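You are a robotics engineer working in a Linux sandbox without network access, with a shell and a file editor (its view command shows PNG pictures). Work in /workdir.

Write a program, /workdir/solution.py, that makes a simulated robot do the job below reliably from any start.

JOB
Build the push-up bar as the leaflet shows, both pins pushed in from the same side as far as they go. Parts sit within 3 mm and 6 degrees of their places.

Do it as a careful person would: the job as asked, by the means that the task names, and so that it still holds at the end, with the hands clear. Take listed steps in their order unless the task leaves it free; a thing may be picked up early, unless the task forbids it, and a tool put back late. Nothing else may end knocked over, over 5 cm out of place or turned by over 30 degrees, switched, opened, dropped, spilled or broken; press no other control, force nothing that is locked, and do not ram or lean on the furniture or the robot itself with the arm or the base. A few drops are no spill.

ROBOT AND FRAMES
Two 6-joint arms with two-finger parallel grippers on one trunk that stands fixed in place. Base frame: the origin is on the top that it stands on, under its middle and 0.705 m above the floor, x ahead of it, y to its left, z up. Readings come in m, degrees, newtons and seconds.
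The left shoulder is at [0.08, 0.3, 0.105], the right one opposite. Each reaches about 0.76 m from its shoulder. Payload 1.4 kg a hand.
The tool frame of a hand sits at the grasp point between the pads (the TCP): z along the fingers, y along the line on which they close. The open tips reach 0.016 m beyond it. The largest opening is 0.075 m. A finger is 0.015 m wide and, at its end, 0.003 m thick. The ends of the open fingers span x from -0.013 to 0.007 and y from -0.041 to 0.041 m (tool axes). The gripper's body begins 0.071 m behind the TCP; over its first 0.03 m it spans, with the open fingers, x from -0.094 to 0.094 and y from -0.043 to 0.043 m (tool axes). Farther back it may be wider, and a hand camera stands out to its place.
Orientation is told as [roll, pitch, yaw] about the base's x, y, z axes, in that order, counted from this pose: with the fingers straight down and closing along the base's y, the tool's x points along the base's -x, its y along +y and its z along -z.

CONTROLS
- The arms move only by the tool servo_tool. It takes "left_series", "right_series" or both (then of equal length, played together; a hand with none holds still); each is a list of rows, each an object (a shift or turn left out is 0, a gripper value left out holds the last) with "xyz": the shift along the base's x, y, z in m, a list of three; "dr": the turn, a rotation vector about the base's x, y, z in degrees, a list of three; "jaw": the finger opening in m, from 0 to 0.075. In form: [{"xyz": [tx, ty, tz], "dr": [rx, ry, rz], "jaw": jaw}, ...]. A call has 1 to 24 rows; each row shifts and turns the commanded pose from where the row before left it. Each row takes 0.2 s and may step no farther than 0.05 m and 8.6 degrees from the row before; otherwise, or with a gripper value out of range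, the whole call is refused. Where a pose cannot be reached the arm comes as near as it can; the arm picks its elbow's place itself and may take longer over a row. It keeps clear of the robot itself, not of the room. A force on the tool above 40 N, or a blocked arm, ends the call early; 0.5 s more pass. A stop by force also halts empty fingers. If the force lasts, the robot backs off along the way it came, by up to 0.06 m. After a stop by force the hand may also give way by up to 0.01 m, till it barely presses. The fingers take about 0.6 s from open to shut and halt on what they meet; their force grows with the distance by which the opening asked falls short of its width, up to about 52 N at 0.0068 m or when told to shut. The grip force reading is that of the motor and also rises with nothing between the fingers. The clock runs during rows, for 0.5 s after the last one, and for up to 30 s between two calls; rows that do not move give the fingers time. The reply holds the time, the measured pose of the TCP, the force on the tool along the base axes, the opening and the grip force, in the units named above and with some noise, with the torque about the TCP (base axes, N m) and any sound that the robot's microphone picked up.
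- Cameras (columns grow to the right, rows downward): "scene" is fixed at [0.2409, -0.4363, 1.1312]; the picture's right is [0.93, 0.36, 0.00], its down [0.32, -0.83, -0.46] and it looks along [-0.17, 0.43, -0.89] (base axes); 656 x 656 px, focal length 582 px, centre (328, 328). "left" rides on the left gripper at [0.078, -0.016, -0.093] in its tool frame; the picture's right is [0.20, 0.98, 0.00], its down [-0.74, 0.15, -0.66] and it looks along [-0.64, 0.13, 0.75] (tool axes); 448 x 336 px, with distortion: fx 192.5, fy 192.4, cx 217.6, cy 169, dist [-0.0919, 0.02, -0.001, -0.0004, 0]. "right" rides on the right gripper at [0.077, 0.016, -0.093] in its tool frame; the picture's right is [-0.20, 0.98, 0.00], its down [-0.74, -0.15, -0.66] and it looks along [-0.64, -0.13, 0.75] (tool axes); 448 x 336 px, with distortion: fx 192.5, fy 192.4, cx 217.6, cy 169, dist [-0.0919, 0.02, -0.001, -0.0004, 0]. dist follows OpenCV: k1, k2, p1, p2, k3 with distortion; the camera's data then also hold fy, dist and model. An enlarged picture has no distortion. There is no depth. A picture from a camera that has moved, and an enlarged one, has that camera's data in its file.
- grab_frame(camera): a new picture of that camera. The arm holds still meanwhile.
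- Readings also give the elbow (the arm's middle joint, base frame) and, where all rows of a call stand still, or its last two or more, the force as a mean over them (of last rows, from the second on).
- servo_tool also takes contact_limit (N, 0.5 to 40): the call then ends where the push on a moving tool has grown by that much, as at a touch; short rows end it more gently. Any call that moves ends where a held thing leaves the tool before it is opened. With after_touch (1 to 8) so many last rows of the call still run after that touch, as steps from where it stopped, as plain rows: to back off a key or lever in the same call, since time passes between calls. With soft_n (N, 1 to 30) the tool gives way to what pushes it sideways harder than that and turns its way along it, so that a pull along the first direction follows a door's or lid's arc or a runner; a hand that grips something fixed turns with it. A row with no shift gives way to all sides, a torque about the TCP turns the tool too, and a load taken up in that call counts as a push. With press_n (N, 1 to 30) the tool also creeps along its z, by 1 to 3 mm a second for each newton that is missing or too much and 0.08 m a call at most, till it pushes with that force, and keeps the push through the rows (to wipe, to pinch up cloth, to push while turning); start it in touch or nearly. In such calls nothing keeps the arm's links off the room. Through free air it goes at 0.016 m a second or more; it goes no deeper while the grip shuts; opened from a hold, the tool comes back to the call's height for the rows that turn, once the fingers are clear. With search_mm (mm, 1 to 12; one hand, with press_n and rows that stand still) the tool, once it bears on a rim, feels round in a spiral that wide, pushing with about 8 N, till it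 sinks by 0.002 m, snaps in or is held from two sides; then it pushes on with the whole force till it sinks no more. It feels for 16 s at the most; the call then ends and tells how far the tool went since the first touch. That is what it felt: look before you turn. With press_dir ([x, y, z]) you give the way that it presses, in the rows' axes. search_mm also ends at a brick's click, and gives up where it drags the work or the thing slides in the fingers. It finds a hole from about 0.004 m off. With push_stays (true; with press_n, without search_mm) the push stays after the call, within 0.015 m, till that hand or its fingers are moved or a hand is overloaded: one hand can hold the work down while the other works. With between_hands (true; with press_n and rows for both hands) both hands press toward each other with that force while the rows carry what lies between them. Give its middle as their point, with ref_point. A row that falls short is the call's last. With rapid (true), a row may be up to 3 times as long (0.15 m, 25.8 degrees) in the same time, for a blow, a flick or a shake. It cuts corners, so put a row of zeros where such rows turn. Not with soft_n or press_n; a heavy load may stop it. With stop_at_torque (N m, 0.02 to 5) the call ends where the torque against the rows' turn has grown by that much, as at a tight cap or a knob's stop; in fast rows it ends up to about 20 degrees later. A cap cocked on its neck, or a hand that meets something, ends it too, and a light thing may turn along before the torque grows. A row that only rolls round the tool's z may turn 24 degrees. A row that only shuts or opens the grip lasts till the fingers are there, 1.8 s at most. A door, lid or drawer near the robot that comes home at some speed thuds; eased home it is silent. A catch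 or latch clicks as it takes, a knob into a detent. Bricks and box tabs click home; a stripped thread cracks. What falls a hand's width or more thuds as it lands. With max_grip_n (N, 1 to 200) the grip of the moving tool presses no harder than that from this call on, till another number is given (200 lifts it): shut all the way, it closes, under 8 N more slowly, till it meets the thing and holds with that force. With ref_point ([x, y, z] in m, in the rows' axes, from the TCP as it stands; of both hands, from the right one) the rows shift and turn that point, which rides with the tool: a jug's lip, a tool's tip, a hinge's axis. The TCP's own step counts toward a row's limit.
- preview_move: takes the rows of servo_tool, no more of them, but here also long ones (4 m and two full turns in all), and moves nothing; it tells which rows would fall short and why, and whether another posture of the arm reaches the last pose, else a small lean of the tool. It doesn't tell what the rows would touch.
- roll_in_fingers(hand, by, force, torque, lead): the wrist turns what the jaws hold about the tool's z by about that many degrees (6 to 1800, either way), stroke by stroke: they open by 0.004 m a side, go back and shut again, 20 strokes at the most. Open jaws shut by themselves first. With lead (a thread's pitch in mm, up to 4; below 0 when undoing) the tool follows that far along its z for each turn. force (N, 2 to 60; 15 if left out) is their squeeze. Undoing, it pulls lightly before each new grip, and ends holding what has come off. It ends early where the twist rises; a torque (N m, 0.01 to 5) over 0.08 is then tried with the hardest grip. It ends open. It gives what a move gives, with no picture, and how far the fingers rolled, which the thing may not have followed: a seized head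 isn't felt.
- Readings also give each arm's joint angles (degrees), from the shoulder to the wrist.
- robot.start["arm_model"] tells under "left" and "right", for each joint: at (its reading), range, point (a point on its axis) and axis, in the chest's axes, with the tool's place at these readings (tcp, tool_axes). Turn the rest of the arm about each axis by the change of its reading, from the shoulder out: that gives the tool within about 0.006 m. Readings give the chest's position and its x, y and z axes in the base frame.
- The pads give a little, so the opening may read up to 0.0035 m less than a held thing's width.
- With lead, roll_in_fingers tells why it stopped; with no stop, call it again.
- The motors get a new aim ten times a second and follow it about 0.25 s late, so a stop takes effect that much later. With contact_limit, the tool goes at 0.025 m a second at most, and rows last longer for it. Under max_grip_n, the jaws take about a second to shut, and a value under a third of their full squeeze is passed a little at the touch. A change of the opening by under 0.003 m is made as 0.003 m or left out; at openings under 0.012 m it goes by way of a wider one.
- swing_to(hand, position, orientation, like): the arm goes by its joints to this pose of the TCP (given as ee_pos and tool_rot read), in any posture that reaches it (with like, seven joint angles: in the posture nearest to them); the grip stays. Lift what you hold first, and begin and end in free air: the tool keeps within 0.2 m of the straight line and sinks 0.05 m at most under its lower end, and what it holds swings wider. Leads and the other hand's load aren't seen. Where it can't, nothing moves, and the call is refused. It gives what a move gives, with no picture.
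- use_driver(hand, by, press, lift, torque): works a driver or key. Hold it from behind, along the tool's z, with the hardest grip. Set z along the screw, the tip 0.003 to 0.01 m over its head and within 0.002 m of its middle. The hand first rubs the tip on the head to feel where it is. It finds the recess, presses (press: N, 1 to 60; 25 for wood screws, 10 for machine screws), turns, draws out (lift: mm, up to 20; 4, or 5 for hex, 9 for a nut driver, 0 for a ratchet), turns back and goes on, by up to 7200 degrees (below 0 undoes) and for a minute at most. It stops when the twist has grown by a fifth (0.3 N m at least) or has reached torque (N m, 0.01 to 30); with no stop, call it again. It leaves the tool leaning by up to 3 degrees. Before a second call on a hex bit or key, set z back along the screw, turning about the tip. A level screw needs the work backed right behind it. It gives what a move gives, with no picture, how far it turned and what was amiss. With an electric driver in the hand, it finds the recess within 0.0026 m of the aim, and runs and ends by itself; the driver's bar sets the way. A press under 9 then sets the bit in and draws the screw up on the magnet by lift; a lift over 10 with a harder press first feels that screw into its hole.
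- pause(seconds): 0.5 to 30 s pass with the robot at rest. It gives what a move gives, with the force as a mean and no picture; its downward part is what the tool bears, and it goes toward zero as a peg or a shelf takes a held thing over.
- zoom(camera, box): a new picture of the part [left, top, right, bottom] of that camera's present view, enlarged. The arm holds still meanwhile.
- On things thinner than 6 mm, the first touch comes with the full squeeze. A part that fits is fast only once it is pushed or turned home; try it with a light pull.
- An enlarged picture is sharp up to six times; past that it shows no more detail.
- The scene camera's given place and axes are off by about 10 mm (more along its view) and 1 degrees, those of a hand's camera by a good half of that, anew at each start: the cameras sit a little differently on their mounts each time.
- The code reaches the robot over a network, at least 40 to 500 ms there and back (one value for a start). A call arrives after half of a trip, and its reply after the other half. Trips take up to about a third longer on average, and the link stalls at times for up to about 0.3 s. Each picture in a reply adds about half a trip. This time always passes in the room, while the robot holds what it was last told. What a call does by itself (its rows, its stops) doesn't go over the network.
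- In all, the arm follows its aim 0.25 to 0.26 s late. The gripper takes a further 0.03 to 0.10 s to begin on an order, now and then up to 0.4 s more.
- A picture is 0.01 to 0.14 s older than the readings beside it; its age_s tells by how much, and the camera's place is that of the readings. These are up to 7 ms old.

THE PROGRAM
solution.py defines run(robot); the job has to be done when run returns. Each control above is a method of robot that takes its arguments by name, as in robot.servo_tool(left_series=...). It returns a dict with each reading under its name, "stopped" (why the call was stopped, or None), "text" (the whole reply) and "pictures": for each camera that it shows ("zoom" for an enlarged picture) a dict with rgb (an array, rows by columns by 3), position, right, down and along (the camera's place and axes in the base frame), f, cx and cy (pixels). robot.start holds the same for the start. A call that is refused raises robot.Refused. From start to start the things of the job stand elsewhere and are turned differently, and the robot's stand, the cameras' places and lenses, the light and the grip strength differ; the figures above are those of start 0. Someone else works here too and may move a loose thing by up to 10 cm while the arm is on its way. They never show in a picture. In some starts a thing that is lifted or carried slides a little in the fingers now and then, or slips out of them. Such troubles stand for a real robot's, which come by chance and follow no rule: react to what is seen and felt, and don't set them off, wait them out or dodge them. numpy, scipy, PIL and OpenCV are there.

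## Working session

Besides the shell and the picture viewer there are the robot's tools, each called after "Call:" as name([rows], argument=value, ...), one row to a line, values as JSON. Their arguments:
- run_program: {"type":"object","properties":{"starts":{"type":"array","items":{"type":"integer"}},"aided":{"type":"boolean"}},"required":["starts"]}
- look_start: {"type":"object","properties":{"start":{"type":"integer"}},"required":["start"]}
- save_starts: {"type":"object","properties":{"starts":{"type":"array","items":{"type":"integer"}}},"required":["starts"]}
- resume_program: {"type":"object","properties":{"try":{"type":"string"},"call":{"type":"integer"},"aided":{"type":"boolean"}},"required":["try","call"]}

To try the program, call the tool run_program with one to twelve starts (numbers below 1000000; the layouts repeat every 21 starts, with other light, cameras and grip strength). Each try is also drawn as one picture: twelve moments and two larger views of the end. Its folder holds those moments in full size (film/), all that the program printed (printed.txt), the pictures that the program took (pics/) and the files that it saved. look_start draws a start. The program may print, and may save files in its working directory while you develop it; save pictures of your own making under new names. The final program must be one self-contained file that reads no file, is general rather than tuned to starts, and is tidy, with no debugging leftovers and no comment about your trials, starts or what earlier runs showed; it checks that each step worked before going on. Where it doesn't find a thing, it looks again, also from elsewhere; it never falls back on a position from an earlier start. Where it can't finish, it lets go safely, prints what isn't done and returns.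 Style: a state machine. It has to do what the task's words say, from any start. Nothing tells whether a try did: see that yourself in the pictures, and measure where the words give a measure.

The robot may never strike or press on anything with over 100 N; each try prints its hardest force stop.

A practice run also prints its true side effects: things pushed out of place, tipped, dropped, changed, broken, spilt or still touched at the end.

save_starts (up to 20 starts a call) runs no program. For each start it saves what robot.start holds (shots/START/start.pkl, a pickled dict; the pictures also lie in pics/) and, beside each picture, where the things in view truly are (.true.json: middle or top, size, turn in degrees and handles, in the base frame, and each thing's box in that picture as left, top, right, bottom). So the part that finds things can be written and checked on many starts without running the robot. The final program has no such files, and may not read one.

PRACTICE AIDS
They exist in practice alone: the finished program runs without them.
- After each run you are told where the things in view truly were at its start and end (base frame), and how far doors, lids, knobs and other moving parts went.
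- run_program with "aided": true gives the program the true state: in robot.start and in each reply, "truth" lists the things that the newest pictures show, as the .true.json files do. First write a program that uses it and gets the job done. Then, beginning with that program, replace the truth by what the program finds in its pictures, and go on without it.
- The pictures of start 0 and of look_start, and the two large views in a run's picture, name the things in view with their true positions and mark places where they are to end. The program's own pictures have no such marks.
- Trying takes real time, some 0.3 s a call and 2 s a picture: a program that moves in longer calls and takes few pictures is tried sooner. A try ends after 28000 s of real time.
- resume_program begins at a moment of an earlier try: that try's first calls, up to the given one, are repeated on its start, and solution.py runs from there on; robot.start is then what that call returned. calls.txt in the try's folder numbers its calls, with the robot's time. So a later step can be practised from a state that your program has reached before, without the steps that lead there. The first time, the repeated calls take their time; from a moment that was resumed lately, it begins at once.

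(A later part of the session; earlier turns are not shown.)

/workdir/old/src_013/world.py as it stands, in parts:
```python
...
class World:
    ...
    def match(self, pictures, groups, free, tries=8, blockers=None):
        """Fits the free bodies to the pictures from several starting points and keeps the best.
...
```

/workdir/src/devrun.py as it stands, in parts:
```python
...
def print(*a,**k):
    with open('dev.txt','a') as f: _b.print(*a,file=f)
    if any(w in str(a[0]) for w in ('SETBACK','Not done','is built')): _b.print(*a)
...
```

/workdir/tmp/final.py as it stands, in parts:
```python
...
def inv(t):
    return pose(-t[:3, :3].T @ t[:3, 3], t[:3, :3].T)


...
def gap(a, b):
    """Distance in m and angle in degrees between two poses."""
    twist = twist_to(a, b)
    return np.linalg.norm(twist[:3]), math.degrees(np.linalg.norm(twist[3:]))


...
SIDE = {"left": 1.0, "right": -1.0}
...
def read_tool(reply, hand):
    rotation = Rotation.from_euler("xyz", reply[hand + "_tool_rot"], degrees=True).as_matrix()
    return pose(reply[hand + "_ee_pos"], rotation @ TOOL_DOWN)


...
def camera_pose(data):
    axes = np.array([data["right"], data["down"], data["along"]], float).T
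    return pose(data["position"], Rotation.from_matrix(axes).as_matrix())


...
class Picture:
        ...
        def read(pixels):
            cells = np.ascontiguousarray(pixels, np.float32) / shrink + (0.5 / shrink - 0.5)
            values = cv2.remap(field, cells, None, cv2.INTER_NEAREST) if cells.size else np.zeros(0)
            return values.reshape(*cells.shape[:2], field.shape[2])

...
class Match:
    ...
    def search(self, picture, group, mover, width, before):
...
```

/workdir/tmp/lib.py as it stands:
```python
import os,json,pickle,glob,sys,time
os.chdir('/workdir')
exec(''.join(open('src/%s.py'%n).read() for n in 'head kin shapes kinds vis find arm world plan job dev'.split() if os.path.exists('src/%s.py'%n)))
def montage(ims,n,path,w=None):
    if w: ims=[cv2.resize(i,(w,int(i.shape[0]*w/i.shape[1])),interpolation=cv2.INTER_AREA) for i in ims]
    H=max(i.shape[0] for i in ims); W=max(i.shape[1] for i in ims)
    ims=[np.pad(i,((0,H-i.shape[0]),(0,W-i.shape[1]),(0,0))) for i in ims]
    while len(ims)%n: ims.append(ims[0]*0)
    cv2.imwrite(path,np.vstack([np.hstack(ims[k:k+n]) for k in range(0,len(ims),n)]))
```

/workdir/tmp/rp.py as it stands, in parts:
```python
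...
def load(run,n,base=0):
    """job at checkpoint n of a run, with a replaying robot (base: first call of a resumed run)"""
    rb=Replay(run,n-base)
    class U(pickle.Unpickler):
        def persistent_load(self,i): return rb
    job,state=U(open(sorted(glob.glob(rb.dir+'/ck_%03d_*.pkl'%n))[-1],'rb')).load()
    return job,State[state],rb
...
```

```bash
cd /workdir; cat > tmp/b1.py <<'E'
import pickle,sys,re,glob,numpy as np
for d in sorted(glob.glob('runs/026_*')):
    log=pickle.load(open(d+'/log.pkl','rb'))
    L=open(d+'/dev.txt').read().split('\n'); part=''
    for i,l in enumerate(L):
        if m:=re.match(r'\s+plan (\w+) (\w+)',l): hand,part=m[1],m[2]
        if m:=re.match(r'LIFT #(\d+)',l):
            n=int(m[1]); a=log[n][2]; 
            if n+1>=len(log): continue
            b=log[n+1][2]
            if hand+'_ee_pos' not in b: continue
            nxt=' '.join(L[i+1:i+4])
            dl=re.search(r'd[LR]\((.*?)\)',L[i+1]); dh=re.search(r'dhold\((.*?)\)',L[i+1])
            print(d[-3:],n,part[:3],hand[0],(1000*(np.array(b[hand+'_ee_pos'])-a[hand+'_ee_pos'])).round(1),(np.array(b[hand+'_tool_rot'])-a[hand+'_tool_rot']).round(1),'SLID' if 'has slid' in nxt else '',dh and dh[1]) if part=='grip' or 'has slid' in nxt else None
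E
python tmp/b1.py
```

```text
106 71 upr l [-0.1  0.  -0.5] [0.  0.1 0. ] SLID None
108 32 upr l [ 0.4  0.9 -0.1] [-0.1  0.1  0.2] SLID None
108 183 gri l [-4.8  0.8 26.3] [1.7 1.3 0.2] SLID None
108 211 gri l [-2.2  1.9 23.5] [1.5 0.8 0.2] SLID None
108 238 gri l [-1.9  1.4 26.9] [1.3 0.7 0.2] SLID None
108 266 gri l [-1.5  0.8 25.5] [1.3 0.9 0.2] SLID -1.7 0.0 -1.1 0.4 -0.2 -0.1
108 294 gri l [-3.3  1.9 28.9] [1.5 0.8 0.2] SLID None
108 327 gri l [-4.2  2.4 27.9] [-1.6 -0.6 -0.5]  1.2 0.0 -0.6 0.0 0.2 -0.4
108 358 gri r [-1.  -1.4 37.3] [0.2 0.7 0. ]  0.8 -0.8 1.5 -2.7 0.1 0.1
110 110 gri l [-0.7  0.4 30.6] [1.2 0.5 0.1]  None
110 139 gri r [-0.3 -0.6 36.1] [ 0.1 -0.2  0.1]  -0.8 -0.0 0.4 1.7 -0.6 -0.2
114 33 upr l [-0.6  0.8 33.8] [ 0.1  0.1 -0.1] SLID 13.8 -0.2 29.6 -0.1 -0.0 -0.3
114 226 gri l [-1.5  0.9 31.2] [ 1.   0.6 -0.3]  -1.0 -0.3 1.1 -1.4 -0.0 0.4
114 253 gri l [-2.3  1.8 27.6] [0.8 1.6 0. ] SLID -2.7 0.0 -0.1 0.8 0.3 0.6
114 280 gri l [-1.4  1.8 26.7] [0.9 1.8 0.2] SLID -0.1 0.6 2.2 1.4 0.2 0.4
114 307 gri l [-0.1  0.5 26.8] [0.4 1.2 0. ] SLID 1.0 0.0 0.6 -0.2 0.1 0.3
114 335 gri l [-3.5  3.4 23.6] [ 1.5  2.  -0.2] SLID 1.3 0.0 1.3 -0.2 0.6 0.4
114 373 gri l [-0.3  0.4 29.7] [0.2 0.7 0. ]  -1.6 0.1 2.2 0.1 -0.2 1.1
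114 506 pin l [-1.9  0.8 33.6] [-0.6  0.   0.2] SLID -1.2 -0.1 4.9 -0.0 -2.2 -0.1
115 123 gri l [-2.7  0.  29.3] [1.  0.9 0. ]  -1.0 0.1 -1.2 -0.1 0.1 0.0
115 153 gri r [ 0.2 -1.7 28.9] [-0.1  1.5  0. ] SLID 0.9 -0.2 3.3 -0.5 -3.3 -1.2
115 178 gri r [ 2.5 -0.4 28.5] [-0.5  0.5  0.3] SLID 2.8 -0.5 8.1 -1.1 -5.9 -1.9
115 203 gri r [ 0.8 -0.5 31.9] [0.  0.3 0. ]  0.4 -0.0 3.2 -0.3 -0.1 -0.7
118 113 gri l [-0.6  0.  33.1] [ 0.4  0.3 -0.2]  None
118 144 gri l [-1.6  1.  29.6] [ 1.1  0.7 -0.4]  None
119 32 upr l [-0.2 -0.1 -0.9] [-0.2  0.1  0. ] SLID None
119 167 gri l [-2.5  0.9 31.5] [1.  0.9 0.1] SLID 1.8 -0.0 1.9 -1.6 0.7 0.3
119 195 gri l [-4.   0.7 25.3] [1.6 1.4 0.1] SLID None
119 224 gri l [-4.7  1.  26.4] [1.7 1.4 0.3] SLID 1.3 -0.5 1.5 -1.5 0.2 -0.7
119 252 gri l [-3.1  0.9 26.6] [1.5 1.1 0. ] SLID 0.8 -0.3 1.2 -0.8 0.4 0.4
119 282 gri l [-3.4  0.4 29.8] [1.4 1.3 0.2] SLID -0.3 -0.0 1.0 0.1 0.1 -0.2
119 310 gri l [-3.9  1.2 29. ] [1.9 1.4 0.5] SLID 0.8 -0.2 1.4 -1.1 -0.0 -0.9
119 339 gri l [-3.5  0.6 29.3] [1.1 1.1 0.1] SLID 0.0 0.1 1.6 0.4 0.1 -0.2
119 367 gri l [-1.7  0.9 33. ] [ 0.8  0.4 -0.1]  -2.0 -0.1 -0.9 0.3 -0.7 0.4
120 146 upr l [ 0.   0.  -1.3] [-0.1  0.2  0.1] SLID None
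120 211 gri l [-1.7  0.7 29.4] [1.  0.8 0.1]  -1.6 0.1 -0.5 1.4 -0.5 -0.2
121 33 upr l [-0.1 -0.3  0.6] [ 0.  -0.1  0. ] SLID None
121 197 gri l [-1.6  1.6 32.5] [0.8 0.7 0. ]  None
121 224 gri l [-1.1  0.6 35.2] [0.4 0.3 0. ]  -0.9 1.2 -3.9 4.3 -0.4 0.2
122 32 upr l [-0.1  0.2 -2. ] [ 0.5  0.1 -0.3] SLID None
122 178 gri l [-3.8  0.3 28.2] [1.5 1.1 0. ] SLID -0.1 0.1 2.5 0.0 0.8 -0.6
122 205 gri l [-4.5  1.6 27.6] [ 1.8  0.9 -0.5] SLID 2.0 0.2 0.2 -0.2 0.0 0.2
122 233 gri l [-5.8  3.  29.2] [ 1.9  1.1 -0.2] SLID None
122 261 gri l [-4.6  2.  29.3] [-2.  -0.7 -0.1] SLID -0.1 0.6 2.1 1.9 0.6 -0.7
122 289 gri l [ 0.9  0.4 30.3] [0.6 0.6 0.1]  0.1 0.1 1.4 0.2 -0.5 0.3
122 568 pin r [ 0.1 -0.8 27.9] [ 0.5  1.  -0.2] SLID None
122 619 pin r [-0.8 -2.7 25.7] [-0.8  1.1  0.5] SLID 1.2 0.0 1.9 0.2 0.3 0.3
123 33 upr l [-0.1  0.1 -0.1] [0. 0. 0.] SLID None
123 208 gri l [-3.8  0.8 26.9] [1.8 1.4 0.1] SLID None
123 236 gri l [-5.3  1.6 27.5] [1.8 1.3 0. ] SLID None
123 264 gri l [-4.7  1.5 28.5] [1.6 1.4 0.2] SLID None
123 292 gri l [-5.8  2.1 29. ] [ 2.   0.6 -0.6] SLID 0.9 -0.3 0.8 -2.2 -0.3 0.2
123 320 gri l [-5.6  2.7 29.3] [-2.1 -0.5 -0.2] SLID -1.4 0.7 3.2 3.6 0.4 -0.1
123 349 gri l [-5.1  1.5 31.4] [1.5 1.1 0.1]  0.2 -0.1 2.0 -0.4 -0.3 -0.5
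124 126 gri l [-4.   0.3 25.8] [1.3 1.3 0. ]  None
124 155 gri l [-2.9  1.2 27.4] [ 1.1  0.8 -0.2]  -1.3 -0.2 -1.6 0.5 -0.3 0.2
```

```bash
cd /workdir; tail -42 runs/026_start118/dev.txt; ls runs/026_start118/ck_3*; tail -36 runs/026_start119/dev.txt;  ls runs/026_start119/ck_5*
```

```text
LIFT #334 t=567
   DROP at (480.6 290.5 98.5)
  SETBACK #336 Setback dropped on purpose
RECOVER #336 t=570
SURVEY #338 t=574
   confirm#346 grip bar True (0.1 -0.3 1.1 -0.3 -0.0 -0.1)
   find#349 pin scene (490.0 313.0 25.0) -> (485.3 288.4 59.6)(0.1 -0.0 1.0) 0.99 3s
   [('sole', '(166.3 -82.4 24.1)', 71.7), ('tray', '(411.7 193.9 -0.1)', 26.4)] [True, True, True, True, False]  ERRsol(0.4 0.6 1.6) ERRtra(-0.3 1.9 -0.1) ERRpin(-0.2 0.2 1.2)
CHOOSE #349 t=580
  plan left pin -> spot z in part (0.9 0.0 -0.5) 5s
FETCH #349 t=580
   #352 [l t80/206 p92/73] [s t96/317 p97/60] dL(-2.2 1.0 -1.6 0.1 0.4 0.2) dpin(0.0 -0.0 0.1 0.1 0.0 1.1) ERRsol(0.4 0.6 1.6) 1s
   #355 [l t77/219 p93/72] [s t95/299 p98/60] ERRsol(0.4 0.6 1.6) 1s
   #358 [l t86/224 p77/68] [s t95/256 p95/47] dL(1.2 -1.6 -0.1 0.2 0.2 0.2) ERRsol(0.4 0.6 1.6) 2s
LIFT #360 t=608
   #363 [l t89/159 p95/101] [s t96/289 p100/28] dL(0.2 -0.7 1.4 0.2 0.2 -0.3) dhold(2.7 -0.2 -1.3 0.3 -1.6 -0.5) ERRsol(0.4 0.6 1.6) 1s
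  lifted (2.7 -0.2 -1.3 0.3 -1.6 -0.5)
CARRY #363 t=610
  SETBACK #363 Setback the place for the pin is out of reach
RECOVER #363 t=610
CARRY #363 t=610
  SETBACK #363 Setback the place for the pin is out of reach
RECOVER #363 t=610
SURVEY #363 t=610
   confirm#369 grip bar True (0.1 -0.3 1.0 -0.3 0.1 -0.0)
   [('sole', '(166.3 -82.4 24.1)', 71.7), ('tray', '(411.7 192.9 -0.2)', 26.2)] [True, True, True, True, False]  ERRsol(0.4 0.6 1.6) ERRpin(-0.2 0.2 1.2) ERRpin(-0.0 0.8 -1.4)
CHOOSE #370 t=610
  SETBACK #370 Setback no way to bring the pin to its place
RECOVER #370 t=610
SURVEY #370 t=610
   confirm#376 grip bar True (0.1 -0.3 1.1 -0.3 0.1 -0.0)
   [('sole', '(166.3 -82.4 24.1)', 71.7), ('tray', '(411.7 192.9 -0.2)', 26.2)] [True, True, True, True, False]  ERRsol(0.4 0.6 1.6) ERRpin(-0.2 0.2 1.2) ERRpin(-3.0 -0.2 -8.4)
CHOOSE #377 t=610
  SETBACK #377 Setback no way to bring the pin to its place
RECOVER #377 t=610
SURVEY #377 t=610
   confirm#383 grip bar True (0.1 -0.3 1.1 -0.3 -0.0 -0.1)
   [('sole', '(166.3 -82.4 24.1)', 71.7), ('tray', '(411.7 192.9 -0.2)', 26.2)] [True, True, True, True, False]  ERRsol(0.4 0.6 1.6) ERRpin(-0.2 0.2 1.2) ERRpin(-5.0 -1.2 -12.4)
CHOOSE #384 t=610
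  SETBACK #384 Setback no way to bring the pin to its place
GIVE_UP #384 t=610
Not done: second pin (no way to bring the pin to its place).
runs/026_start118/ck_325_FETCH.pkl
runs/026_start118/ck_336_RECOVER.pkl
runs/026_start118/ck_338_SURVEY.pkl
runs/026_start118/ck_349_FETCH.pkl
runs/026_start118/ck_363_CARRY.pkl
runs/026_start118/ck_363_RECOVER.pkl
runs/026_start118/ck_363_SURVEY.pkl
runs/026_start118/ck_370_RECOVER.pkl
runs/026_start118/ck_370_SURVEY.pkl
runs/026_start118/ck_377_RECOVER.pkl
runs/026_start118/ck_377_SURVEY.pkl
   #546 [l u90/166 g96/136] [r s73/124 t72/47 u95/233 g73/59 p83/46] 2s
      seated 0.2
CHECK #547 t=820
   #550 [l u78/177 g93/148 p98/15] [r s74/125 t79/66 u89/222 u94/85 g76/92 p90/45] 2s
      seated -0.1
  released  ERRpin(-0.2 -0.3 0.6)
CHOOSE #552 t=823
  plan left pin -> spot z in part (0.9 0.0 -0.5) 6s
FETCH #552 t=823
   #555 [l t86/235 p94/70] [s t96/393 p98/58] dL(2.9 0.2 1.8 0.0 1.0 -0.1) dtray(-1.1 0.4 -0.0 0.0 0.0 0.2) 1s
   #558 [l t85/229 p98/71] [s t97/390 p96/58] dL(0.3 1.7 -0.3 0.0 0.0 0.0) 1s
   #561 [l t82/231 p94/67] [s t97/340 p97/45] dL(1.3 -0.3 0.1 0.0 0.1 -0.0) 1s
LIFT #563 t=855
   #566 [l t82/162 p87/101] [s t94/374 p99/23] dL(-0.2 0.6 2.2 0.1 0.2 -0.3) dhold(4.3 -0.3 -2.0 -0.3 0.4 0.7) 1s
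  lifted (4.3 -0.3 -2.0 -0.3 0.4 0.7)
CARRY #566 t=857
  SETBACK #566 Setback the place for the pin is out of reach
RECOVER #566 t=857
CARRY #566 t=857
  SETBACK #566 Setback the place for the pin is out of reach
RECOVER #566 t=857
SURVEY #566 t=857
   confirm#571 upright True (-0.9 0.8 0.1 0.2 -0.2 0.2)
   confirm#572 grip bar True (0.2 -0.4 1.2 -0.6 -0.3 0.0)
   [('sole', '(247.6 37.7 23.8)', 24.4), ('tray', '(473.5 272.7 0.5)', 40.6)] [True, True, True, True, False]  ERRsol(0.6 -0.3 1.3)
CHOOSE #573 t=857
  SETBACK #573 Setback no way to bring the pin to its place
RECOVER #573 t=857
SURVEY #573 t=857
   confirm#578 upright True (-0.9 0.8 0.1 0.2 -0.2 0.2)
   confirm#579 grip bar True (0.2 -0.4 1.2 -0.6 -0.3 0.0)
   [('sole', '(247.6 37.7 23.8)', 24.4), ('tray', '(473.5 272.7 0.5)', 40.6)] [True, True, True, True, False]  ERRsol(0.6 -0.3 1.3) ERRpin(-3.8 0.9 -7.7)
CHOOSE #580 t=857
  SETBACK #580 Setback no way to bring the pin to its place
GIVE_UP #580 t=857
Not done: second pin (no way to bring the pin to its place).
runs/026_start119/ck_552_FETCH.pkl
runs/026_start119/ck_566_CARRY.pkl
runs/026_start119/ck_566_RECOVER.pkl
runs/026_start119/ck_566_SURVEY.pkl
runs/026_start119/ck_573_RECOVER.pkl
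runs/026_start119/ck_573_SURVEY.pkl
```

```bash
cd /workdir; cat > tmp/b2.py <<'E'
import pickle,sys,numpy as np
log=pickle.load(open('runs/026_start118/log.pkl','rb'))
for n in range(359,len(log)):
    name,kw,r=log[n]
    tr=[o for o in r.get('truth') or [] if 'pin' in o['name']]
    print(n,name,kw.get('camera'),[k for k in r if k not in('text','pictures','truth')][:4],r.get('clock'),r.get('left_ee_pos'),[(o['centre']) for o in tr], {k:np.round(p['position'],4).tolist() for k,p in r.get('pictures',{}).items()} if kw.get('camera')!='scene' else '')
print(log[362][2]['text'])
E
python tmp/b2.py
```

```text
359 servo_tool None ['stopped', 'clock', 'left_ee_pos', 'left_tool_rot'] 606.9 [0.4821, 0.2878, 0.0793] [[0.139, -0.184, 0.101], [0.484, 0.288, 0.041]] {}
360 servo_tool None ['stopped', 'clock', 'left_ee_pos', 'left_tool_rot'] 607.9 [0.4826, 0.2883, 0.0794] [[0.139, -0.184, 0.101], [0.483, 0.287, 0.041]] {}
361 servo_tool None ['stopped', 'clock', 'left_ee_pos', 'left_tool_rot'] 610.2 [0.4801, 0.2883, 0.1202] [[0.139, -0.184, 0.101], [0.482, 0.287, 0.081]] {}
362 zoom left ['stopped', '1.47 times; it has an f, cx and cy of its own'] None None [[0.139, -0.184, 0.101], [0.482, 0.287, 0.081]] {'zoom': [0.3592, 0.273, 0.1051]}
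363 zoom scene ['stopped', '4.59 times; it has an f, cx and cy of its own'] None None [[0.139, -0.184, 0.101], [0.482, 0.287, 0.081]] 
364 grab_frame scene ['stopped', 'taken'] None None [[0.139, -0.184, 0.101], [0.482, 0.287, 0.081]] 
365 zoom scene ['stopped', '3.26 times; it has an f, cx and cy of its own'] None None [[0.139, -0.184, 0.101], [0.482, 0.287, 0.081]] 
366 zoom scene ['stopped', '2.86 times; it has an f, cx and cy of its own'] None None [[0.139, -0.184, 0.101], [0.482, 0.287, 0.082]] 
367 zoom scene ['stopped', '4.20 times; it has an f, cx and cy of its own'] None None [[0.139, -0.184, 0.101], [0.482, 0.287, 0.082]] 
368 zoom scene ['stopped', '4.29 times; it has an f, cx and cy of its own'] None None [[0.139, -0.184, 0.101], [0.482, 0.287, 0.082]] 
369 zoom scene ['stopped', '3.77 times; it has an f, cx and cy of its own'] None None [[0.139, -0.184, 0.101], [0.482, 0.287, 0.082]] 
370 zoom scene ['stopped', '4.10 times; it has an f, cx and cy of its own'] None None [[0.139, -0.184, 0.101], [0.482, 0.287, 0.082]] 
371 grab_frame scene ['stopped', 'taken'] None None [[0.139, -0.184, 0.101], [0.485, 0.288, 0.089]] 
372 zoom scene ['stopped', '3.26 times; it has an f, cx and cy of its own'] None None [[0.139, -0.184, 0.101], [0.485, 0.288, 0.089]] 
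373 zoom scene ['stopped', '2.86 times; it has an f, cx and cy of its own'] None None [[0.139, -0.184, 0.101], [0.485, 0.288, 0.089]] 
374 zoom scene ['stopped', '4.20 times; it has an f, cx and cy of its own'] None None [[0.139, -0.184, 0.101], [0.485, 0.288, 0.089]] 
375 zoom scene ['stopped', '4.29 times; it has an f, cx and cy of its own'] None None [[0.139, -0.184, 0.101], [0.485, 0.288, 0.089]] 
376 zoom scene ['stopped', '3.77 times; it has an f, cx and cy of its own'] None None [[0.139, -0.184, 0.101], [0.485, 0.288, 0.089]] 
377 zoom scene ['stopped', '4.10 times; it has an f, cx and cy of its own'] None None [[0.139, -0.184, 0.101], [0.485, 0.288, 0.089]] 
378 grab_frame scene ['stopped', 'taken'] None None [[0.139, -0.184, 0.101], [0.486, 0.289, 0.093]] 
379 zoom scene ['stopped', '3.26 times; it has an f, cx and cy of its own'] None None [[0.139, -0.184, 0.101], [0.486, 0.289, 0.093]] 
380 zoom scene ['stopped', '2.86 times; it has an f, cx and cy of its own'] None None [[0.139, -0.184, 0.101], [0.487, 0.289, 0.093]] 
381 zoom scene ['stopped', '4.20 times; it has an f, cx and cy of its own'] None None [[0.139, -0.184, 0.101], [0.487, 0.289, 0.093]] 
382 zoom scene ['stopped', '4.29 times; it has an f, cx and cy of its own'] None None [[0.139, -0.184, 0.101], [0.487, 0.289, 0.093]] 
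383 zoom scene ['stopped', '3.77 times; it has an f, cx and cy of its own'] None None [[0.139, -0.184, 0.101], [0.487, 0.289, 0.093]] 
384 zoom scene ['stopped', '4.10 times; it has an f, cx and cy of its own'] None None [[0.139, -0.184, 0.101], [0.487, 0.289, 0.093]] 
385 servo_tool None ['stopped', 'clock', 'left_ee_pos', 'left_tool_rot'] 711.0 [0.4793, 0.2901, 0.1] [[0.139, -0.184, 0.101], [0.482, 0.29, 0.062]] {}
386 servo_tool None ['stopped', 'clock', 'left_ee_pos', 'left_tool_rot'] 712.3 [0.4796, 0.2886, 0.101] [[0.139, -0.184, 0.101], [0.482, 0.29, 0.062]] {}
387 servo_tool None ['stopped', 'clock', 'left_ee_pos', 'left_tool_rot'] 713.3 [0.4795, 0.2891, 0.1009] [[0.139, -0.184, 0.101], [0.48, 0.289, 0.041]] {}
388 servo_tool None ['stopped', 'clock', 'left_ee_pos', 'left_tool_rot'] 715.8 [0.4334, 0.2898, 0.1364] [[0.139, -0.184, 0.101], [0.48, 0.288, 0.041]] {}
389 servo_tool None ['stopped', 'clock', 'left_ee_pos', 'left_tool_rot'] 720.8 [0.2397, 0.5112, 0.2586] [[0.139, -0.184, 0.101], [0.48, 0.288, 0.041]] {}
1.47 times; it has an f, cx and cy of its own
```

```bash
cd /workdir; cat src/head.py; grep -n "def read_tool" -A8 src/*.py; grep -n "def camera_pose" -A6 src/*.py; cat > tmp/b3.py <<'E'
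exec(open('/workdir/tmp/lib.py').read())
out=[]
for d in sorted(glob.glob('runs/024_*')):
    log=pickle.load(open(d+'/log.pkl','rb')); st=log[0][2]
    mount={h:inv(read_tool(st,h))@camera_pose(st['pictures'][h]) for h in SIDE}
    last={h:read_tool(st,h) for h in SIDE}; big=[]
    for n,(name,kw,r) in enumerate(log[1:],1):
        for h in SIDE:
            if kw.get(h+'_series') or kw.get('hand')==h: last[h]=read_tool(r,h)
        if name=='zoom' and kw['camera']!='scene':
            h=kw['camera']; g=gap(last[h],camera_pose(r['pictures']['zoom'])@inv(mount[h]))
            out.append((1000*g[0],g[1]))
            if g[0]>.001: big.append((n,h[0],round(1000*g[0],1)))
    print(d,big)
out=np.array(out); print(len(out),np.percentile(out,[10,50,75,90,97,100],axis=0))
print(log[30][2].keys())
E
python tmp/b3.py
```

```text
"""Builds the push-up bar: two uprights into the sole, the grip bar into their forks,
then both locking pins from one side.

Every thing has a model whose edges are fitted to the pictures of the scene camera and the
hand cameras. A planner picks grasps that the arm can reach both where a part lies and where
it belongs. The state machine at the end of the file works through the leaflet's steps.
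"""
import contextlib
import enum
import itertools
import math
from dataclasses import dataclass, field, replace

import cv2
import numpy as np
from scipy.linalg import block_diag
from scipy.spatial import ConvexHull
from scipy.spatial.transform import Rotation


class Setback(Exception):
    """A step has not gone as planned. The less another try can mend it, the more it weighs."""

    def __init__(self, text, weight=1):
        super().__init__(text)
        self.weight = weight

src/kin.py:130:def read_tool(reply, hand):
src/kin.py-131-    rotation = Rotation.from_euler("xyz", reply[hand + "_tool_rot"], degrees=True).as_matrix()
src/kin.py-132-    return pose(reply[hand + "_ee_pos"], rotation @ TOOL_DOWN)
src/kin.py-133-
src/vis.py:8:def camera_pose(data):
src/vis.py-9-    axes = np.array([data["right"], data["down"], data["along"]], float).T
src/vis.py-10-    return pose(data["position"], Rotation.from_matrix(axes).as_matrix())
src/vis.py-11-
src/vis.py-12-
src/vis.py-13-def project(camera, f, centre, points):
src/vis.py-14-    """Pixels and depths of points in the base frame."""
runs/024_start15 [(9, 'r', np.float64(1.0)), (173, 'r', np.float64(1.4)), (175, 'l', np.float64(2.4)), (176, 'r', np.float64(1.5)), (238, 'l', np.float64(1.0)), (265, 'r', np.float64(1.4)), (269, 'r', np.float64(1.8)), (272, 'r', np.float64(2.1)), (275, 'r', np.float64(2.4)), (278, 'r', np.float64(2.6)), (281, 'r', np.float64(2.9)), (284, 'r', np.float64(3.1)), (290, 'r', np.float64(3.4)), (294, 'r', np.float64(3.8)), (298, 'r', np.float64(4.0))]
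runs/024_start16 [(106, 'l', np.float64(1.0)), (121, 'l', np.float64(1.1)), (135, 'l', np.float64(1.0)), (159, 'r', np.float64(1.3)), (161, 'l', np.float64(1.2)), (162, 'r', np.float64(1.3)), (165, 'r', np.float64(1.2)), (181, 'r', np.float64(1.1)), (188, 'r', np.float64(1.1)), (191, 'r', np.float64(1.1)), (194, 'r', np.float64(1.2)), (197, 'r', np.float64(1.2)), (200, 'r', np.float64(1.2)), (206, 'r', np.float64(1.2)), (210, 'r', np.float64(1.2)), (214, 'r', np.float64(1.3)), (260, 'l', np.float64(1.3)), (265, 'r', np.float64(1.1)), (270, 'r', np.float64(1.6)), (274, 'r', np.float64(1.9)), (278, 'r', np.float64(2.1)), (282, 'r', np.float64(2.5)), (286, 'r', np.float64(2.8)), (290, 'r', np.float64(3.0)), (297, 'r', np.float64(3.3)), (302, 'r', np.float64(3.4)), (307, 'r', np.float64(3.4))]
runs/024_start19 [(43, 'l', np.float64(1.2)), (198, 'l', np.float64(1.3)), (210, 'r', np.float64(1.2)), (214, 'r', np.float64(1.2)), (218, 'r', np.float64(1.4)), (221, 'r', np.float64(1.5)), (224, 'r', np.float64(1.6)), (227, 'r', np.float64(2.0)), (230, 'r', np.float64(2.0)), (233, 'r', np.float64(2.2)), (239, 'r', np.float64(2.2)), (243, 'r', np.float64(2.4)), (247, 'r', np.float64(2.4)), (299, 'r', np.float64(1.3)), (302, 'r', np.float64(1.6)), (305, 'r', np.float64(2.0)), (307, 'l', np.float64(1.0)), (308, 'r', np.float64(2.3)), (311, 'r', np.float64(2.6)), (314, 'r', np.float64(2.9)), (320, 'r', np.float64(3.4)), (324, 'r', np.float64(3.6)), (328, 'r', np.float64(3.8))]
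runs/024_start21 [(9, 'r', np.float64(1.0)), (133, 'r', np.float64(1.4)), (136, 'r', np.float64(1.3)), (151, 'r', np.float64(1.5)), (166, 'r', np.float64(1.3)), (169, 'r', np.float64(1.3)), (185, 'r', np.float64(1.5)), (188, 'r', np.float64(1.2)), (203, 'r', np.float64(1.3)), (206, 'r', np.float64(1.6)), (231, 'r', np.float64(1.3)), (233, 'r', np.float64(1.2)), (238, 'r', np.float64(1.3))]
runs/024_start23 [(4, 'l', np.float64(1.1)), (83, 'l', np.float64(1.0)), (165, 'r', np.float64(1.3)), (167, 'l', np.float64(1.8)), (168, 'r', np.float64(1.4)), (172, 'r', np.float64(1.5)), (177, 'r', np.float64(2.3)), (181, 'r', np.float64(2.7)), (185, 'r', np.float64(3.1)), (189, 'r', np.float64(3.3)), (193, 'r', np.float64(3.4)), (196, 'r', np.float64(3.4)), (203, 'r', np.float64(3.7)), (208, 'r', np.float64(3.8)), (213, 'r', np.float64(4.0)), (247, 'l', np.float64(1.1)), (258, 'r', np.float64(1.5)), (260, 'l', np.float64(1.1)), (261, 'r', np.float64(1.6)), (265, 'r', np.float64(1.7)), (270, 'r', np.float64(2.3)), (274, 'r', np.float64(2.7)), (278, 'r', np.float64(3.2)), (281, 'r', np.float64(3.6)), (284, 'r', np.float64(3.8)), (287, 'r', np.float64(4.1)), (293, 'r', np.float64(4.3)), (298, 'r', np.float64(4.5)), (303, 'r', np.float64(4.6))]
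runs/024_start26 [(8, 'r', np.float64(1.2)), (30, 'l', np.float64(1.0)), (37, 'l', np.float64(1.1)), (40, 'l', np.float64(1.0)), (44, 'l', np.float64(1.0)), (48, 'l', np.float64(1.2)), (51, 'l', np.float64(1.0)), (54, 'l', np.float64(1.5)), (159, 'l', np.float64(1.1)), (162, 'l', np.float64(1.3)), (171, 'l', np.float64(1.1)), (173, 'l', np.float64(1.2)), (175, 'l', np.float64(1.1)), (193, 'l', np.float64(1.2)), (212, 'l', np.float64(1.2)), (238, 'l', np.float64(1.2)), (248, 'l', np.float64(1.0)), (254, 'l', np.float64(1.1)), (257, 'l', np.float64(1.2)), (283, 'r', np.float64(1.1)), (285, 'l', np.float64(1.5)), (286, 'r', np.float64(1.1))]
runs/024_start27 [(154, 'r', np.float64(1.1)), (166, 'r', np.float64(1.2)), (171, 'r', np.float64(2.1)), (176, 'r', np.float64(2.4)), (180, 'r', np.float64(2.8)), (184, 'r', np.float64(3.0)), (188, 'r', np.float64(3.3)), (191, 'r', np.float64(3.5)), (194, 'r', np.float64(3.7)), (200, 'r', np.float64(4.1)), (205, 'r', np.float64(4.1)), (210, 'r', np.float64(4.3)), (242, 'l', np.float64(1.0)), (251, 'l', np.float64(1.1)), (260, 'r', np.float64(1.1)), (264, 'r', np.float64(1.4)), (268, 'r', np.float64(1.8)), (271, 'r', np.float64(2.0)), (274, 'r', np.float64(2.2)), (277, 'r', np.float64(2.4)), (283, 'r', np.float64(2.6)), (288, 'r', np.float64(2.8)), (293, 'r', np.float64(3.0))]
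runs/024_start39 [(47, 'l', np.float64(1.2)), (200, 'l', np.float64(1.0)), (210, 'l', np.float64(1.4)), (215, 'l', np.float64(1.0)), (325, 'r', np.float64(1.3)), (327, 'l', np.float64(1.2)), (328, 'r', np.float64(1.4))]
732 [[0.29 0.05]
 [0.62 0.1 ]
 [0.95 0.15]
 [1.53 0.29]
 [3.37 0.63]
 [4.61 0.98]]
dict_keys(['stopped', 'text', 'clock', 'left_ee_pos', 'left_tool_rot', 'left_wrist_force', 'left_mean force', 'left_ft_torque', 'left_grip_width', 'left_gripper_force', 'left_joint angles', 'left_elbow', 'right_ee_pos', 'right_tool_rot', 'right_wrist_force', 'right_mean force', 'right_ft_torque', 'right_grip_width', 'right_gripper_force', 'right_joint angles', 'right_elbow', "left joints allow a turn about the tool's z of", 'chest position', 'chest axes', 'pictures'])
```

```bash
cd /workdir; sed -n '/^CHOOSE #127/,/^SURVEY #143/p' runs/026_start106/dev.txt; python tmp/sum.py 026_start123 026_start124 026_start115 026_start122 026_start120
```

```text
CHOOSE #127 t=205
  plan right upright -> spot z in part (0.0 0.9 0.5) 12s
FETCH #127 t=17
   #132 [r s98/82 t84/148 u77/71 g82/48 p88/17] [s s94/218 t96/337 u83/161 u85/127 g87/129] dR(0.2 -20.4 7.7 3.3 2.8 -0.5) ERRupr(1.6 -0.9 1.5) 1s
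CHOOSE #132 t=254
  plan right upright -> spot z in part (0.0 0.9 0.5) 10s
FETCH #132 t=254
   #135 [r s100/69 t85/120 u83/175 g85/62] [s s75/71 t87/164 u75/69 g76/115] dR(-1.2 2.6 -1.6 -0.3 -0.4 0.2) dupri(0.6 -2.2 -1.4 -4.4 -0.3 0.9) 1s
   #137 [r s98/74 t91/141 u88/147 g82/48] 0s
   #139 [r s100/57 t82/245 u77/148 g84/22] dupri(-0.1 1.5 0.4 1.0 0.2 -0.2) 1s
LIFT #141 t=281
   #143 [r s98/67 t88/120 u89/203 g87/84] dR(-1.3 -0.5 0.4 0.1 0.0 0.2) dhold(-1.7 0.5 -9.0 -0.1 0.3 0.5) 0s
  lifted (-1.7 0.5 -9.0 -0.1 0.3 0.5)
CARRY #143 t=283
  SETBACK #143 Setback the place for the upright is out of reach
RECOVER #143 t=283
CARRY #143 t=283
  SETBACK #143 Setback the place for the upright is out of reach
RECOVER #143 t=283
SURVEY #143 t=283
026_start123: S
  l upr>fir
  l upr>fir !!#40 the upright has slid in the fingers S {#53 upright scene -> (312.1 178.6 20.5)(-0.0 -0.0 1.0) 0.87 4s}
  l upr>fir E 17/2.5 18/0.6 9/0.4 P 0.7 =0.6
  l upr>sec !!#102 dropped on purpose S {#117 upright scene -> None 10s} {#122 upright scene -> None 21s} {#127 upright scene -> None 12s} {#132 upright scene -> None 12s} {#138 upright right -> (341.9 32.9 15.2)(-0.7 -0.6 0.3) 0.92 7s}
  l upr>spo L =0.4
  r upr>sec E 21/2.4 21/0.2 5/0.2 P 0.7 =0.7
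  l gri>gri !!#212 the grip bar has slid in the fingers S {#224 grip bar scene -> (467.3 146.4 24.9)(0.6 -0.8 0.0) 0.89 2s}
  l gri>gri !!#240 the grip bar has slid in the fingers S {#253 grip bar scene -> (456.4 152.4 25.2)(-0.6 0.8 -0.0) 0.91 4s}
  l gri>gri !!#268 the grip bar has slid in the fingers S {#280 grip bar scene -> (445.1 152.0 31.5)(-0.6 0.8 -0.0) 0.90 3s}
  l gri>gri !!#296 the grip bar has slid in the fingers S {#308 grip bar scene -> (437.0 153.5 29.0)(-0.6 0.8 0.1) 0.88 2s}
  l gri>gri !!#324 the grip bar has slid in the fingers S {#337 grip bar scene -> (419.7 161.7 21.7)(-0.6 0.8 0.1) 0.91 3s}
  l gri>gri E 41/5.0 43/1.0 31/0.7 P 16.1 0.5 =0.4
  l pin>spo L =0.0
  l pin>fir !!#417 dropped on purpose S {#432 pin scene -> None 15s} {#437 pin scene -> (113.8 -199.3 8.9)(0.3 -0.9 0.1) 0.77 8s} !!#437 no way to bring the pin to its place S !!#445 no way to bring the pin to its place S !!#453 no way to bring the pin to its placeNot done: first pin, second pin (no way to bring the pin to its place).
026_start124: S
  l upr>fir
  l upr>fir E 25/4.0 23/1.1 8/0.3 P 0.6 =0.6
  l upr>sec !!#75 dropped on purpose E 18/1.4 21/1.4 21/0.7 7/0.4 P 0.8 =0.5
  l gri>gri !!#131 dropped on purpose S {#144 grip bar scene -> (544.4 199.1 23.7)(0.3 -0.4 0.9) 0.94 4s}
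  l gri>gri E 38/3.6 42/0.9 32/1.0 P 15.1 0.4 =0.1
  l pin>spo !!#196 dropped on purpose S {#208 pin scene -> (397.0 364.8 12.9)(-0.8 0.6 -0.3) 0.87 1s}
  l pin>spo L =0.5
  l pin>fir E 62/3.2 61/4.0 61/1.3 55/1.3 58/1.7 60/1.2 49/0.6 P 37.1 23.7 11.9 0.8 Pr =1.1 =0.0 =0.0
  l pin>spo !!#333 dropped on purpose S {#347 pin scene -> None 14s} {#351 pin scene -> None 6s} {#356 pin scene -> (249.8 126.2 17.9)(-0.7 0.0 -0.7) 0.53 13s}
  l pin>spo (miss#361 pin) !!#361 not seen as expected: pin S {#380 pin left -> (232.8 113.3 8.8)(0.8 0.6 0.1) 0.81 13s} !!#383 no way to bring the pin to its place S {#399 pin left -> (233.2 112.2 8.9)(0.8 0.6 0.1) 0.67 13s} !!#402 no way to bring the pin to its place S {#416 pin left -> (232.3 113.8 8.9)(0.8 0.6 0.1) 0.89 6s} !!#418 no way to bring the pin to its placeNot done: second pin (no way to bring the pin to its place).
026_start115: S
  l upr>fir
  l upr>fir E 20/1.3 22/1.1 17/2.1 22/0.3 7/0.3 P 1.1 =0.5
  l upr>sec !!#68 dropped on purpose S {#81 upright scene -> (409.4 290.3 19.1)(0.0 -0.0 1.0) 0.88 15s}
  l upr>sec E 20/1.3 21/0.6 8/0.4 P 0.4 =0.7
  l gri>gri !!#128 dropped on purpose S {#140 grip bar scene -> (317.9 44.1 19.2)(-0.6 0.5 0.6) 0.95 2s}
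  r gri>gri
  r gri>gri !!#156 the grip bar has slid in the fingers S {#169 grip bar scene -> (315.8 44.5 19.1)(-0.6 0.6 0.6) 0.94 2s}
  r gri>gri !!#181 the grip bar has slid in the fingers S {#194 grip bar scene -> (320.2 46.6 19.2)(-0.6 0.5 0.6) 0.94 3s}
  r gri>gri E 39/2.9 46/1.5 48/1.4 34/1.5 P 19.6 3.9 1.6 =0.5
  l pin>spo !!#248 the left arm was stopped: stopped in row 7 (left hand): the held thin S {#263 pin scene -> (461.0 344.9 60.6)(-0.0 -0.0 1.0) 0.98 3s}
  l pin>spo !!#276 dropped on purpose S {#291 pin scene -> (476.8 260.6 12.9)(0.1 -1.0 0.1) 0.73 9s}
  l pin>fir E 61/5.1 61/1.5 61/1.5 62/0.6 48/0.5 P 34.7 21.8 7.8 0.2 Pr =0.6 =0.3 =0.1
  l pin>spo L =0.5
  l pin>sec !!#400 dropped on purpose S {#412 pin scene -> (336.7 43.1 8.9)(0.0 -1.0 0.1) 0.92 4s}
  l pin>sec !!#422 the left arm was stopped: stopped in row 8 (left hand): the held thin S {#439 pin scene -> (303.8 44.2 8.8)(-0.6 -0.8 0.1) 0.81 10s} !!#439 no way to bring the pin to its place S !!#447 no way to bring the pin to its place S !!#455 no way to bring the pin to its placeNot done: second pin (no way to bring the pin to its place).
026_start122: S
  l upr>fir
  l upr>fir !!#38 the upright has slid in the fingers S {#51 upright scene -> (288.1 178.4 20.7)(0.0 -0.0 1.0) 0.87 2s}
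  l upr>fir !!#66 dropped on purpose S {#78 upright scene -> (259.0 92.0 15.2)(0.5 -0.9 0.0) 0.94 19s}
  l upr>spo L =0.2
  l upr>fir E 24/1.9 21/1.3 21/0.1 9/1.2 P 1.6 =0.4
  l upr>sec E 20/1.9 20/0.9 9/0.1 P 0.8 =0.4
  l gri>gri !!#182 the grip bar has slid in the fingers S {#194 grip bar scene -> (445.1 157.7 25.4)(0.7 -0.7 0.0) 0.96 2s}
  l gri>gri !!#209 the grip bar has slid in the fingers S {#222 grip bar scene -> (435.2 164.1 24.6)(-0.7 0.7 -0.0) 0.95 3s}
  l gri>gri !!#237 the grip bar has slid in the fingers S {#249 grip bar scene -> (423.3 166.1 31.7)(-0.7 0.7 -0.0) 0.95 2s}
  l gri>gri !!#265 the grip bar has slid in the fingers S {#278 grip bar scene -> (407.3 180.0 22.2)(-0.5 0.6 -0.6) 0.95 2s}
  l gri>gri E 40/4.1 46/1.3 32/1.0 P 18.9 5.5 -0.5 =0.1
  l pin>spo L =-0.8
  l pin>fir E 62/6.8 60/1.8 61/3.2 62/1.4 49/0.6 P 35.0 22.0 8.4 -0.4 Pr =0.2 =-0.0 =-0.2
  l pin>spo L =-0.2
  r pin>sec !!#449 dropped on purpose S {#465 pin scene -> (405.7 147.5 12.8)(-0.4 -0.9 0.1) 0.82 9s}
  r gri>gri P 2.1 =2.4
  r pin>sec !!#497 dropped on purpose S {#513 pin scene -> (410.7 152.5 12.9)(-0.4 -0.9 0.1) 0.79 9s}
  r gri>gri P 1.5 =2.3
  r pin>sec !!#543 the right arm cannot reach there S {#559 pin scene -> (412.6 155.0 13.6)(-0.4 -0.9 0.1) 0.83 8s}
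  r pin>sec !!#571 the pin has slid in the fingers S {#587 pin scene -> (412.0 154.8 12.9)(-0.4 -0.9 0.1) 0.85 8s}
  l pin>spo L =0.8
  r pin>sec !!#622 the pin has slid in the fingers S {#638 pin scene -> (408.1 141.1 12.9)(-0.8 -0.6 0.1) 0.78 9s}
  l pin>spo !!dev time guard
026_start120: S
  l upr>fir
  l upr>fir !!#37 dropped on purpose S {#49 upright scene -> (252.5 62.9 39.1)(0.5 -0.8 0.0) 0.92 14s}
  l upr>spo !!#62 the left arm was stopped: stopped in row 8 (left hand): the held thing S {#75 upright scene -> (205.7 78.4 38.9)(0.7 -0.7 0.0) 0.95 12s}
  l upr>spo L =0.3
  l upr>fir E 21/0.9 8/0.1 P 1.0 =0.8
  l upr>sec !!#153 the upright has slid in the fingers S {#165 upright scene -> (345.0 233.4 21.1)(0.0 -0.0 1.0) 0.90 8s}
  l upr>sec E 22/2.3 22/1.9 22/0.5 8/0.7 P 0.2 =0.6
  l gri>gri E !!#219 dropped on purpose E 44/1.4 45/2.1 44/2.2 46/0.8 36/2.4 44/1.9 36/2.2 46/2.6 46/1.3 36/1.9 !!#275 the grip bar does not go in S
  l gri>gri !!#287 the left arm was stopped: stopped in row 14 (left hand): the held thi S {#303 grip bar scene -> None 19s} {#312 grip bar right -> None 23s} {#323 grip bar left -> None 18s} {#334 grip bar right -> None 14s} {#344 grip bar left -> None 17s} !!#345 the grip bar is nowhere to be seen S {#357 grip bar scene -> None 16s} {#366 grip bar right -> None 20s} {#376 grip bar left -> None 15s} {#386 grip bar right -> (256.5 -273.9 17.9)(0.5 -0.5 0.7) 0.58 19s} {#389 grip bar False } {#398 grip bar left -> None 17s} !!#400 the grip bar is nowhere to be seenNot done: grip bar, first pin, second pin (the grip bar is nowhere to be seen).
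```

```bash
cd /workdir; sed -n '/^SURVEY #220/,/^CHOOSE #2[6-9]/p' runs/026_start118/dev.txt | cut -c1-220; sed -n '/^SURVEY #45/,/^CHOOSE #4[89]/p' runs/026_start122/dev.txt | cut -c1-220; ls runs/026_start123/film runs/026_start123/*.jpg | tail -30
```

```text
SURVEY #451 t=993
   confirm#456 tray True (-0.8 -0.6 -0.2 -0.2 0.0 -0.1)
   confirm#459 grip bar True (0.2 0.0 1.1 -0.2 -1.6 -0.4)
   find#465 pin scene (403.0 136.0 25.0) -> (405.7 147.5 12.8)(-0.4 -0.9 0.1) 0.82 9s
   [('sole', '(153.1 -71.2 24.1)', 26.2), ('tray', '(403.6 208.8 -0.2)', 42.7)] [True, True, False, True, False]  ERRsol(1.1 0.8 1.6)
CHOOSE #465 t=1002
  plan right grip bar -> grip bar z in part (0.0 0.2 -1.0) 2s
FETCH #465 t=1002
   #470 [r s100/86 t74/32 u80/56 u87/61 g80/134 p92/27] [s s99/226 u98/161 g83/72] dR(-1.9 -2.5 -1.9 0.9 -0.1 -0.1) dgrip(-0.2 0.1 0.1 -0.4 2.0 0.4) 2s
   #473 [r s99/86 t72/18 u72/65 u90/41 g81/133 p91/30] [s s99/215 u97/138 g83/64] dR(0.9 1.5 -0.6 -0.0 0.0 -0.1) 2s
   #476 [r s99/72 t64/14 u87/56 u96/16 g87/120 p90/22] [s s99/208 u98/130 g81/58] dR(-1.6 -1.2 -0.4 0.1 0.1 0.1) 2s
PUSH #478 t=1048
   #481 [r s100/57 t87/21 u78/74 g89/93 p93/27] [s s99/171 u93/129 g82/52] dhold(-1.2 0.1 0.7 -0.4 -0.4 -0.1) 3s
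      short 2.1 aside 0.7 turned 0.5 (0.5 -0.4) w34.8
RELEASE #481 t=1050
CHECK #483 t=1057
   #486 [r s100/85 t71/18 u71/73 u85/57 g85/139 p87/32] [s s99/214 u94/151 g89/63] dR(1.3 1.1 1.0 -0.1 -0.1 -0.1) dgrip(-0.3 -0.3 0.8 -1.1 0.9 0.1) 2s
      seated 2.4
  released  ERRgri(-0.3 0.6 -0.1)
CHOOSE #486 t=1059
runs/026_start123/look_363.jpg
runs/026_start123/look_366.jpg
runs/026_start123/look_369.jpg
runs/026_start123/look_372.jpg
runs/026_start123/look_377.jpg
runs/026_start123/look_382.jpg
runs/026_start123/look_385.jpg
runs/026_start123/look_388.jpg
runs/026_start123/look_393.jpg
runs/026_start123/look_396.jpg
runs/026_start123/look_398.jpg
runs/026_start123/look_403.jpg
runs/026_start123/look_406.jpg
runs/026_start123/look_408.jpg
runs/026_start123/look_410.jpg
runs/026_start123/look_414.jpg

runs/026_start123/film:
00_0s.png
01_32s.png
02_69s.png
03_92s.png
04_138s.png
05_204s.png
06_297s.png
07_407s.png
08_557s.png
09_646s.png
10_746s.png
11_792s.png
```

```bash
cd /workdir; for r in 123 124 115; do ls runs/026_start$r/pics/*_scene.png | tail -1; done; cat tmp/grid.py; python tmp/grid.py tmp/g.png 3 600 $(for r in 123 124 115; do ls runs/026_start$r/pics/*_scene.png | tail -1; done)
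```

```text
runs/026_start123/pics/488_scene.png
runs/026_start124/pics/447_scene.png
runs/026_start115/pics/493_scene.png
import sys,cv2,numpy as np
out=sys.argv[1]; n=int(sys.argv[2]); w=int(sys.argv[3]); fs=sys.argv[4:]
ims=[]
for f in fs:
    im=cv2.imread(f); h=int(round(im.shape[0]*w/im.shape[1])); im=cv2.resize(im,(w,h),interpolation=cv2.INTER_AREA if w<im.shape[1] else cv2.INTER_CUBIC)
    cv2.putText(im,f.split('/')[-1][:-4],(4,14),0,0.5,(0,255,0),1); ims.append(im)
H=max(i.shape[0] for i in ims)
ims=[np.vstack([i,np.zeros((H-i.shape[0],w,3),np.uint8)]) for i in ims]
while len(ims)%n: ims.append(np.zeros_like(ims[0]))
cv2.imwrite(out,np.vstack([np.hstack(ims[k:k+n]) for k in range(0,len(ims),n)]))
```

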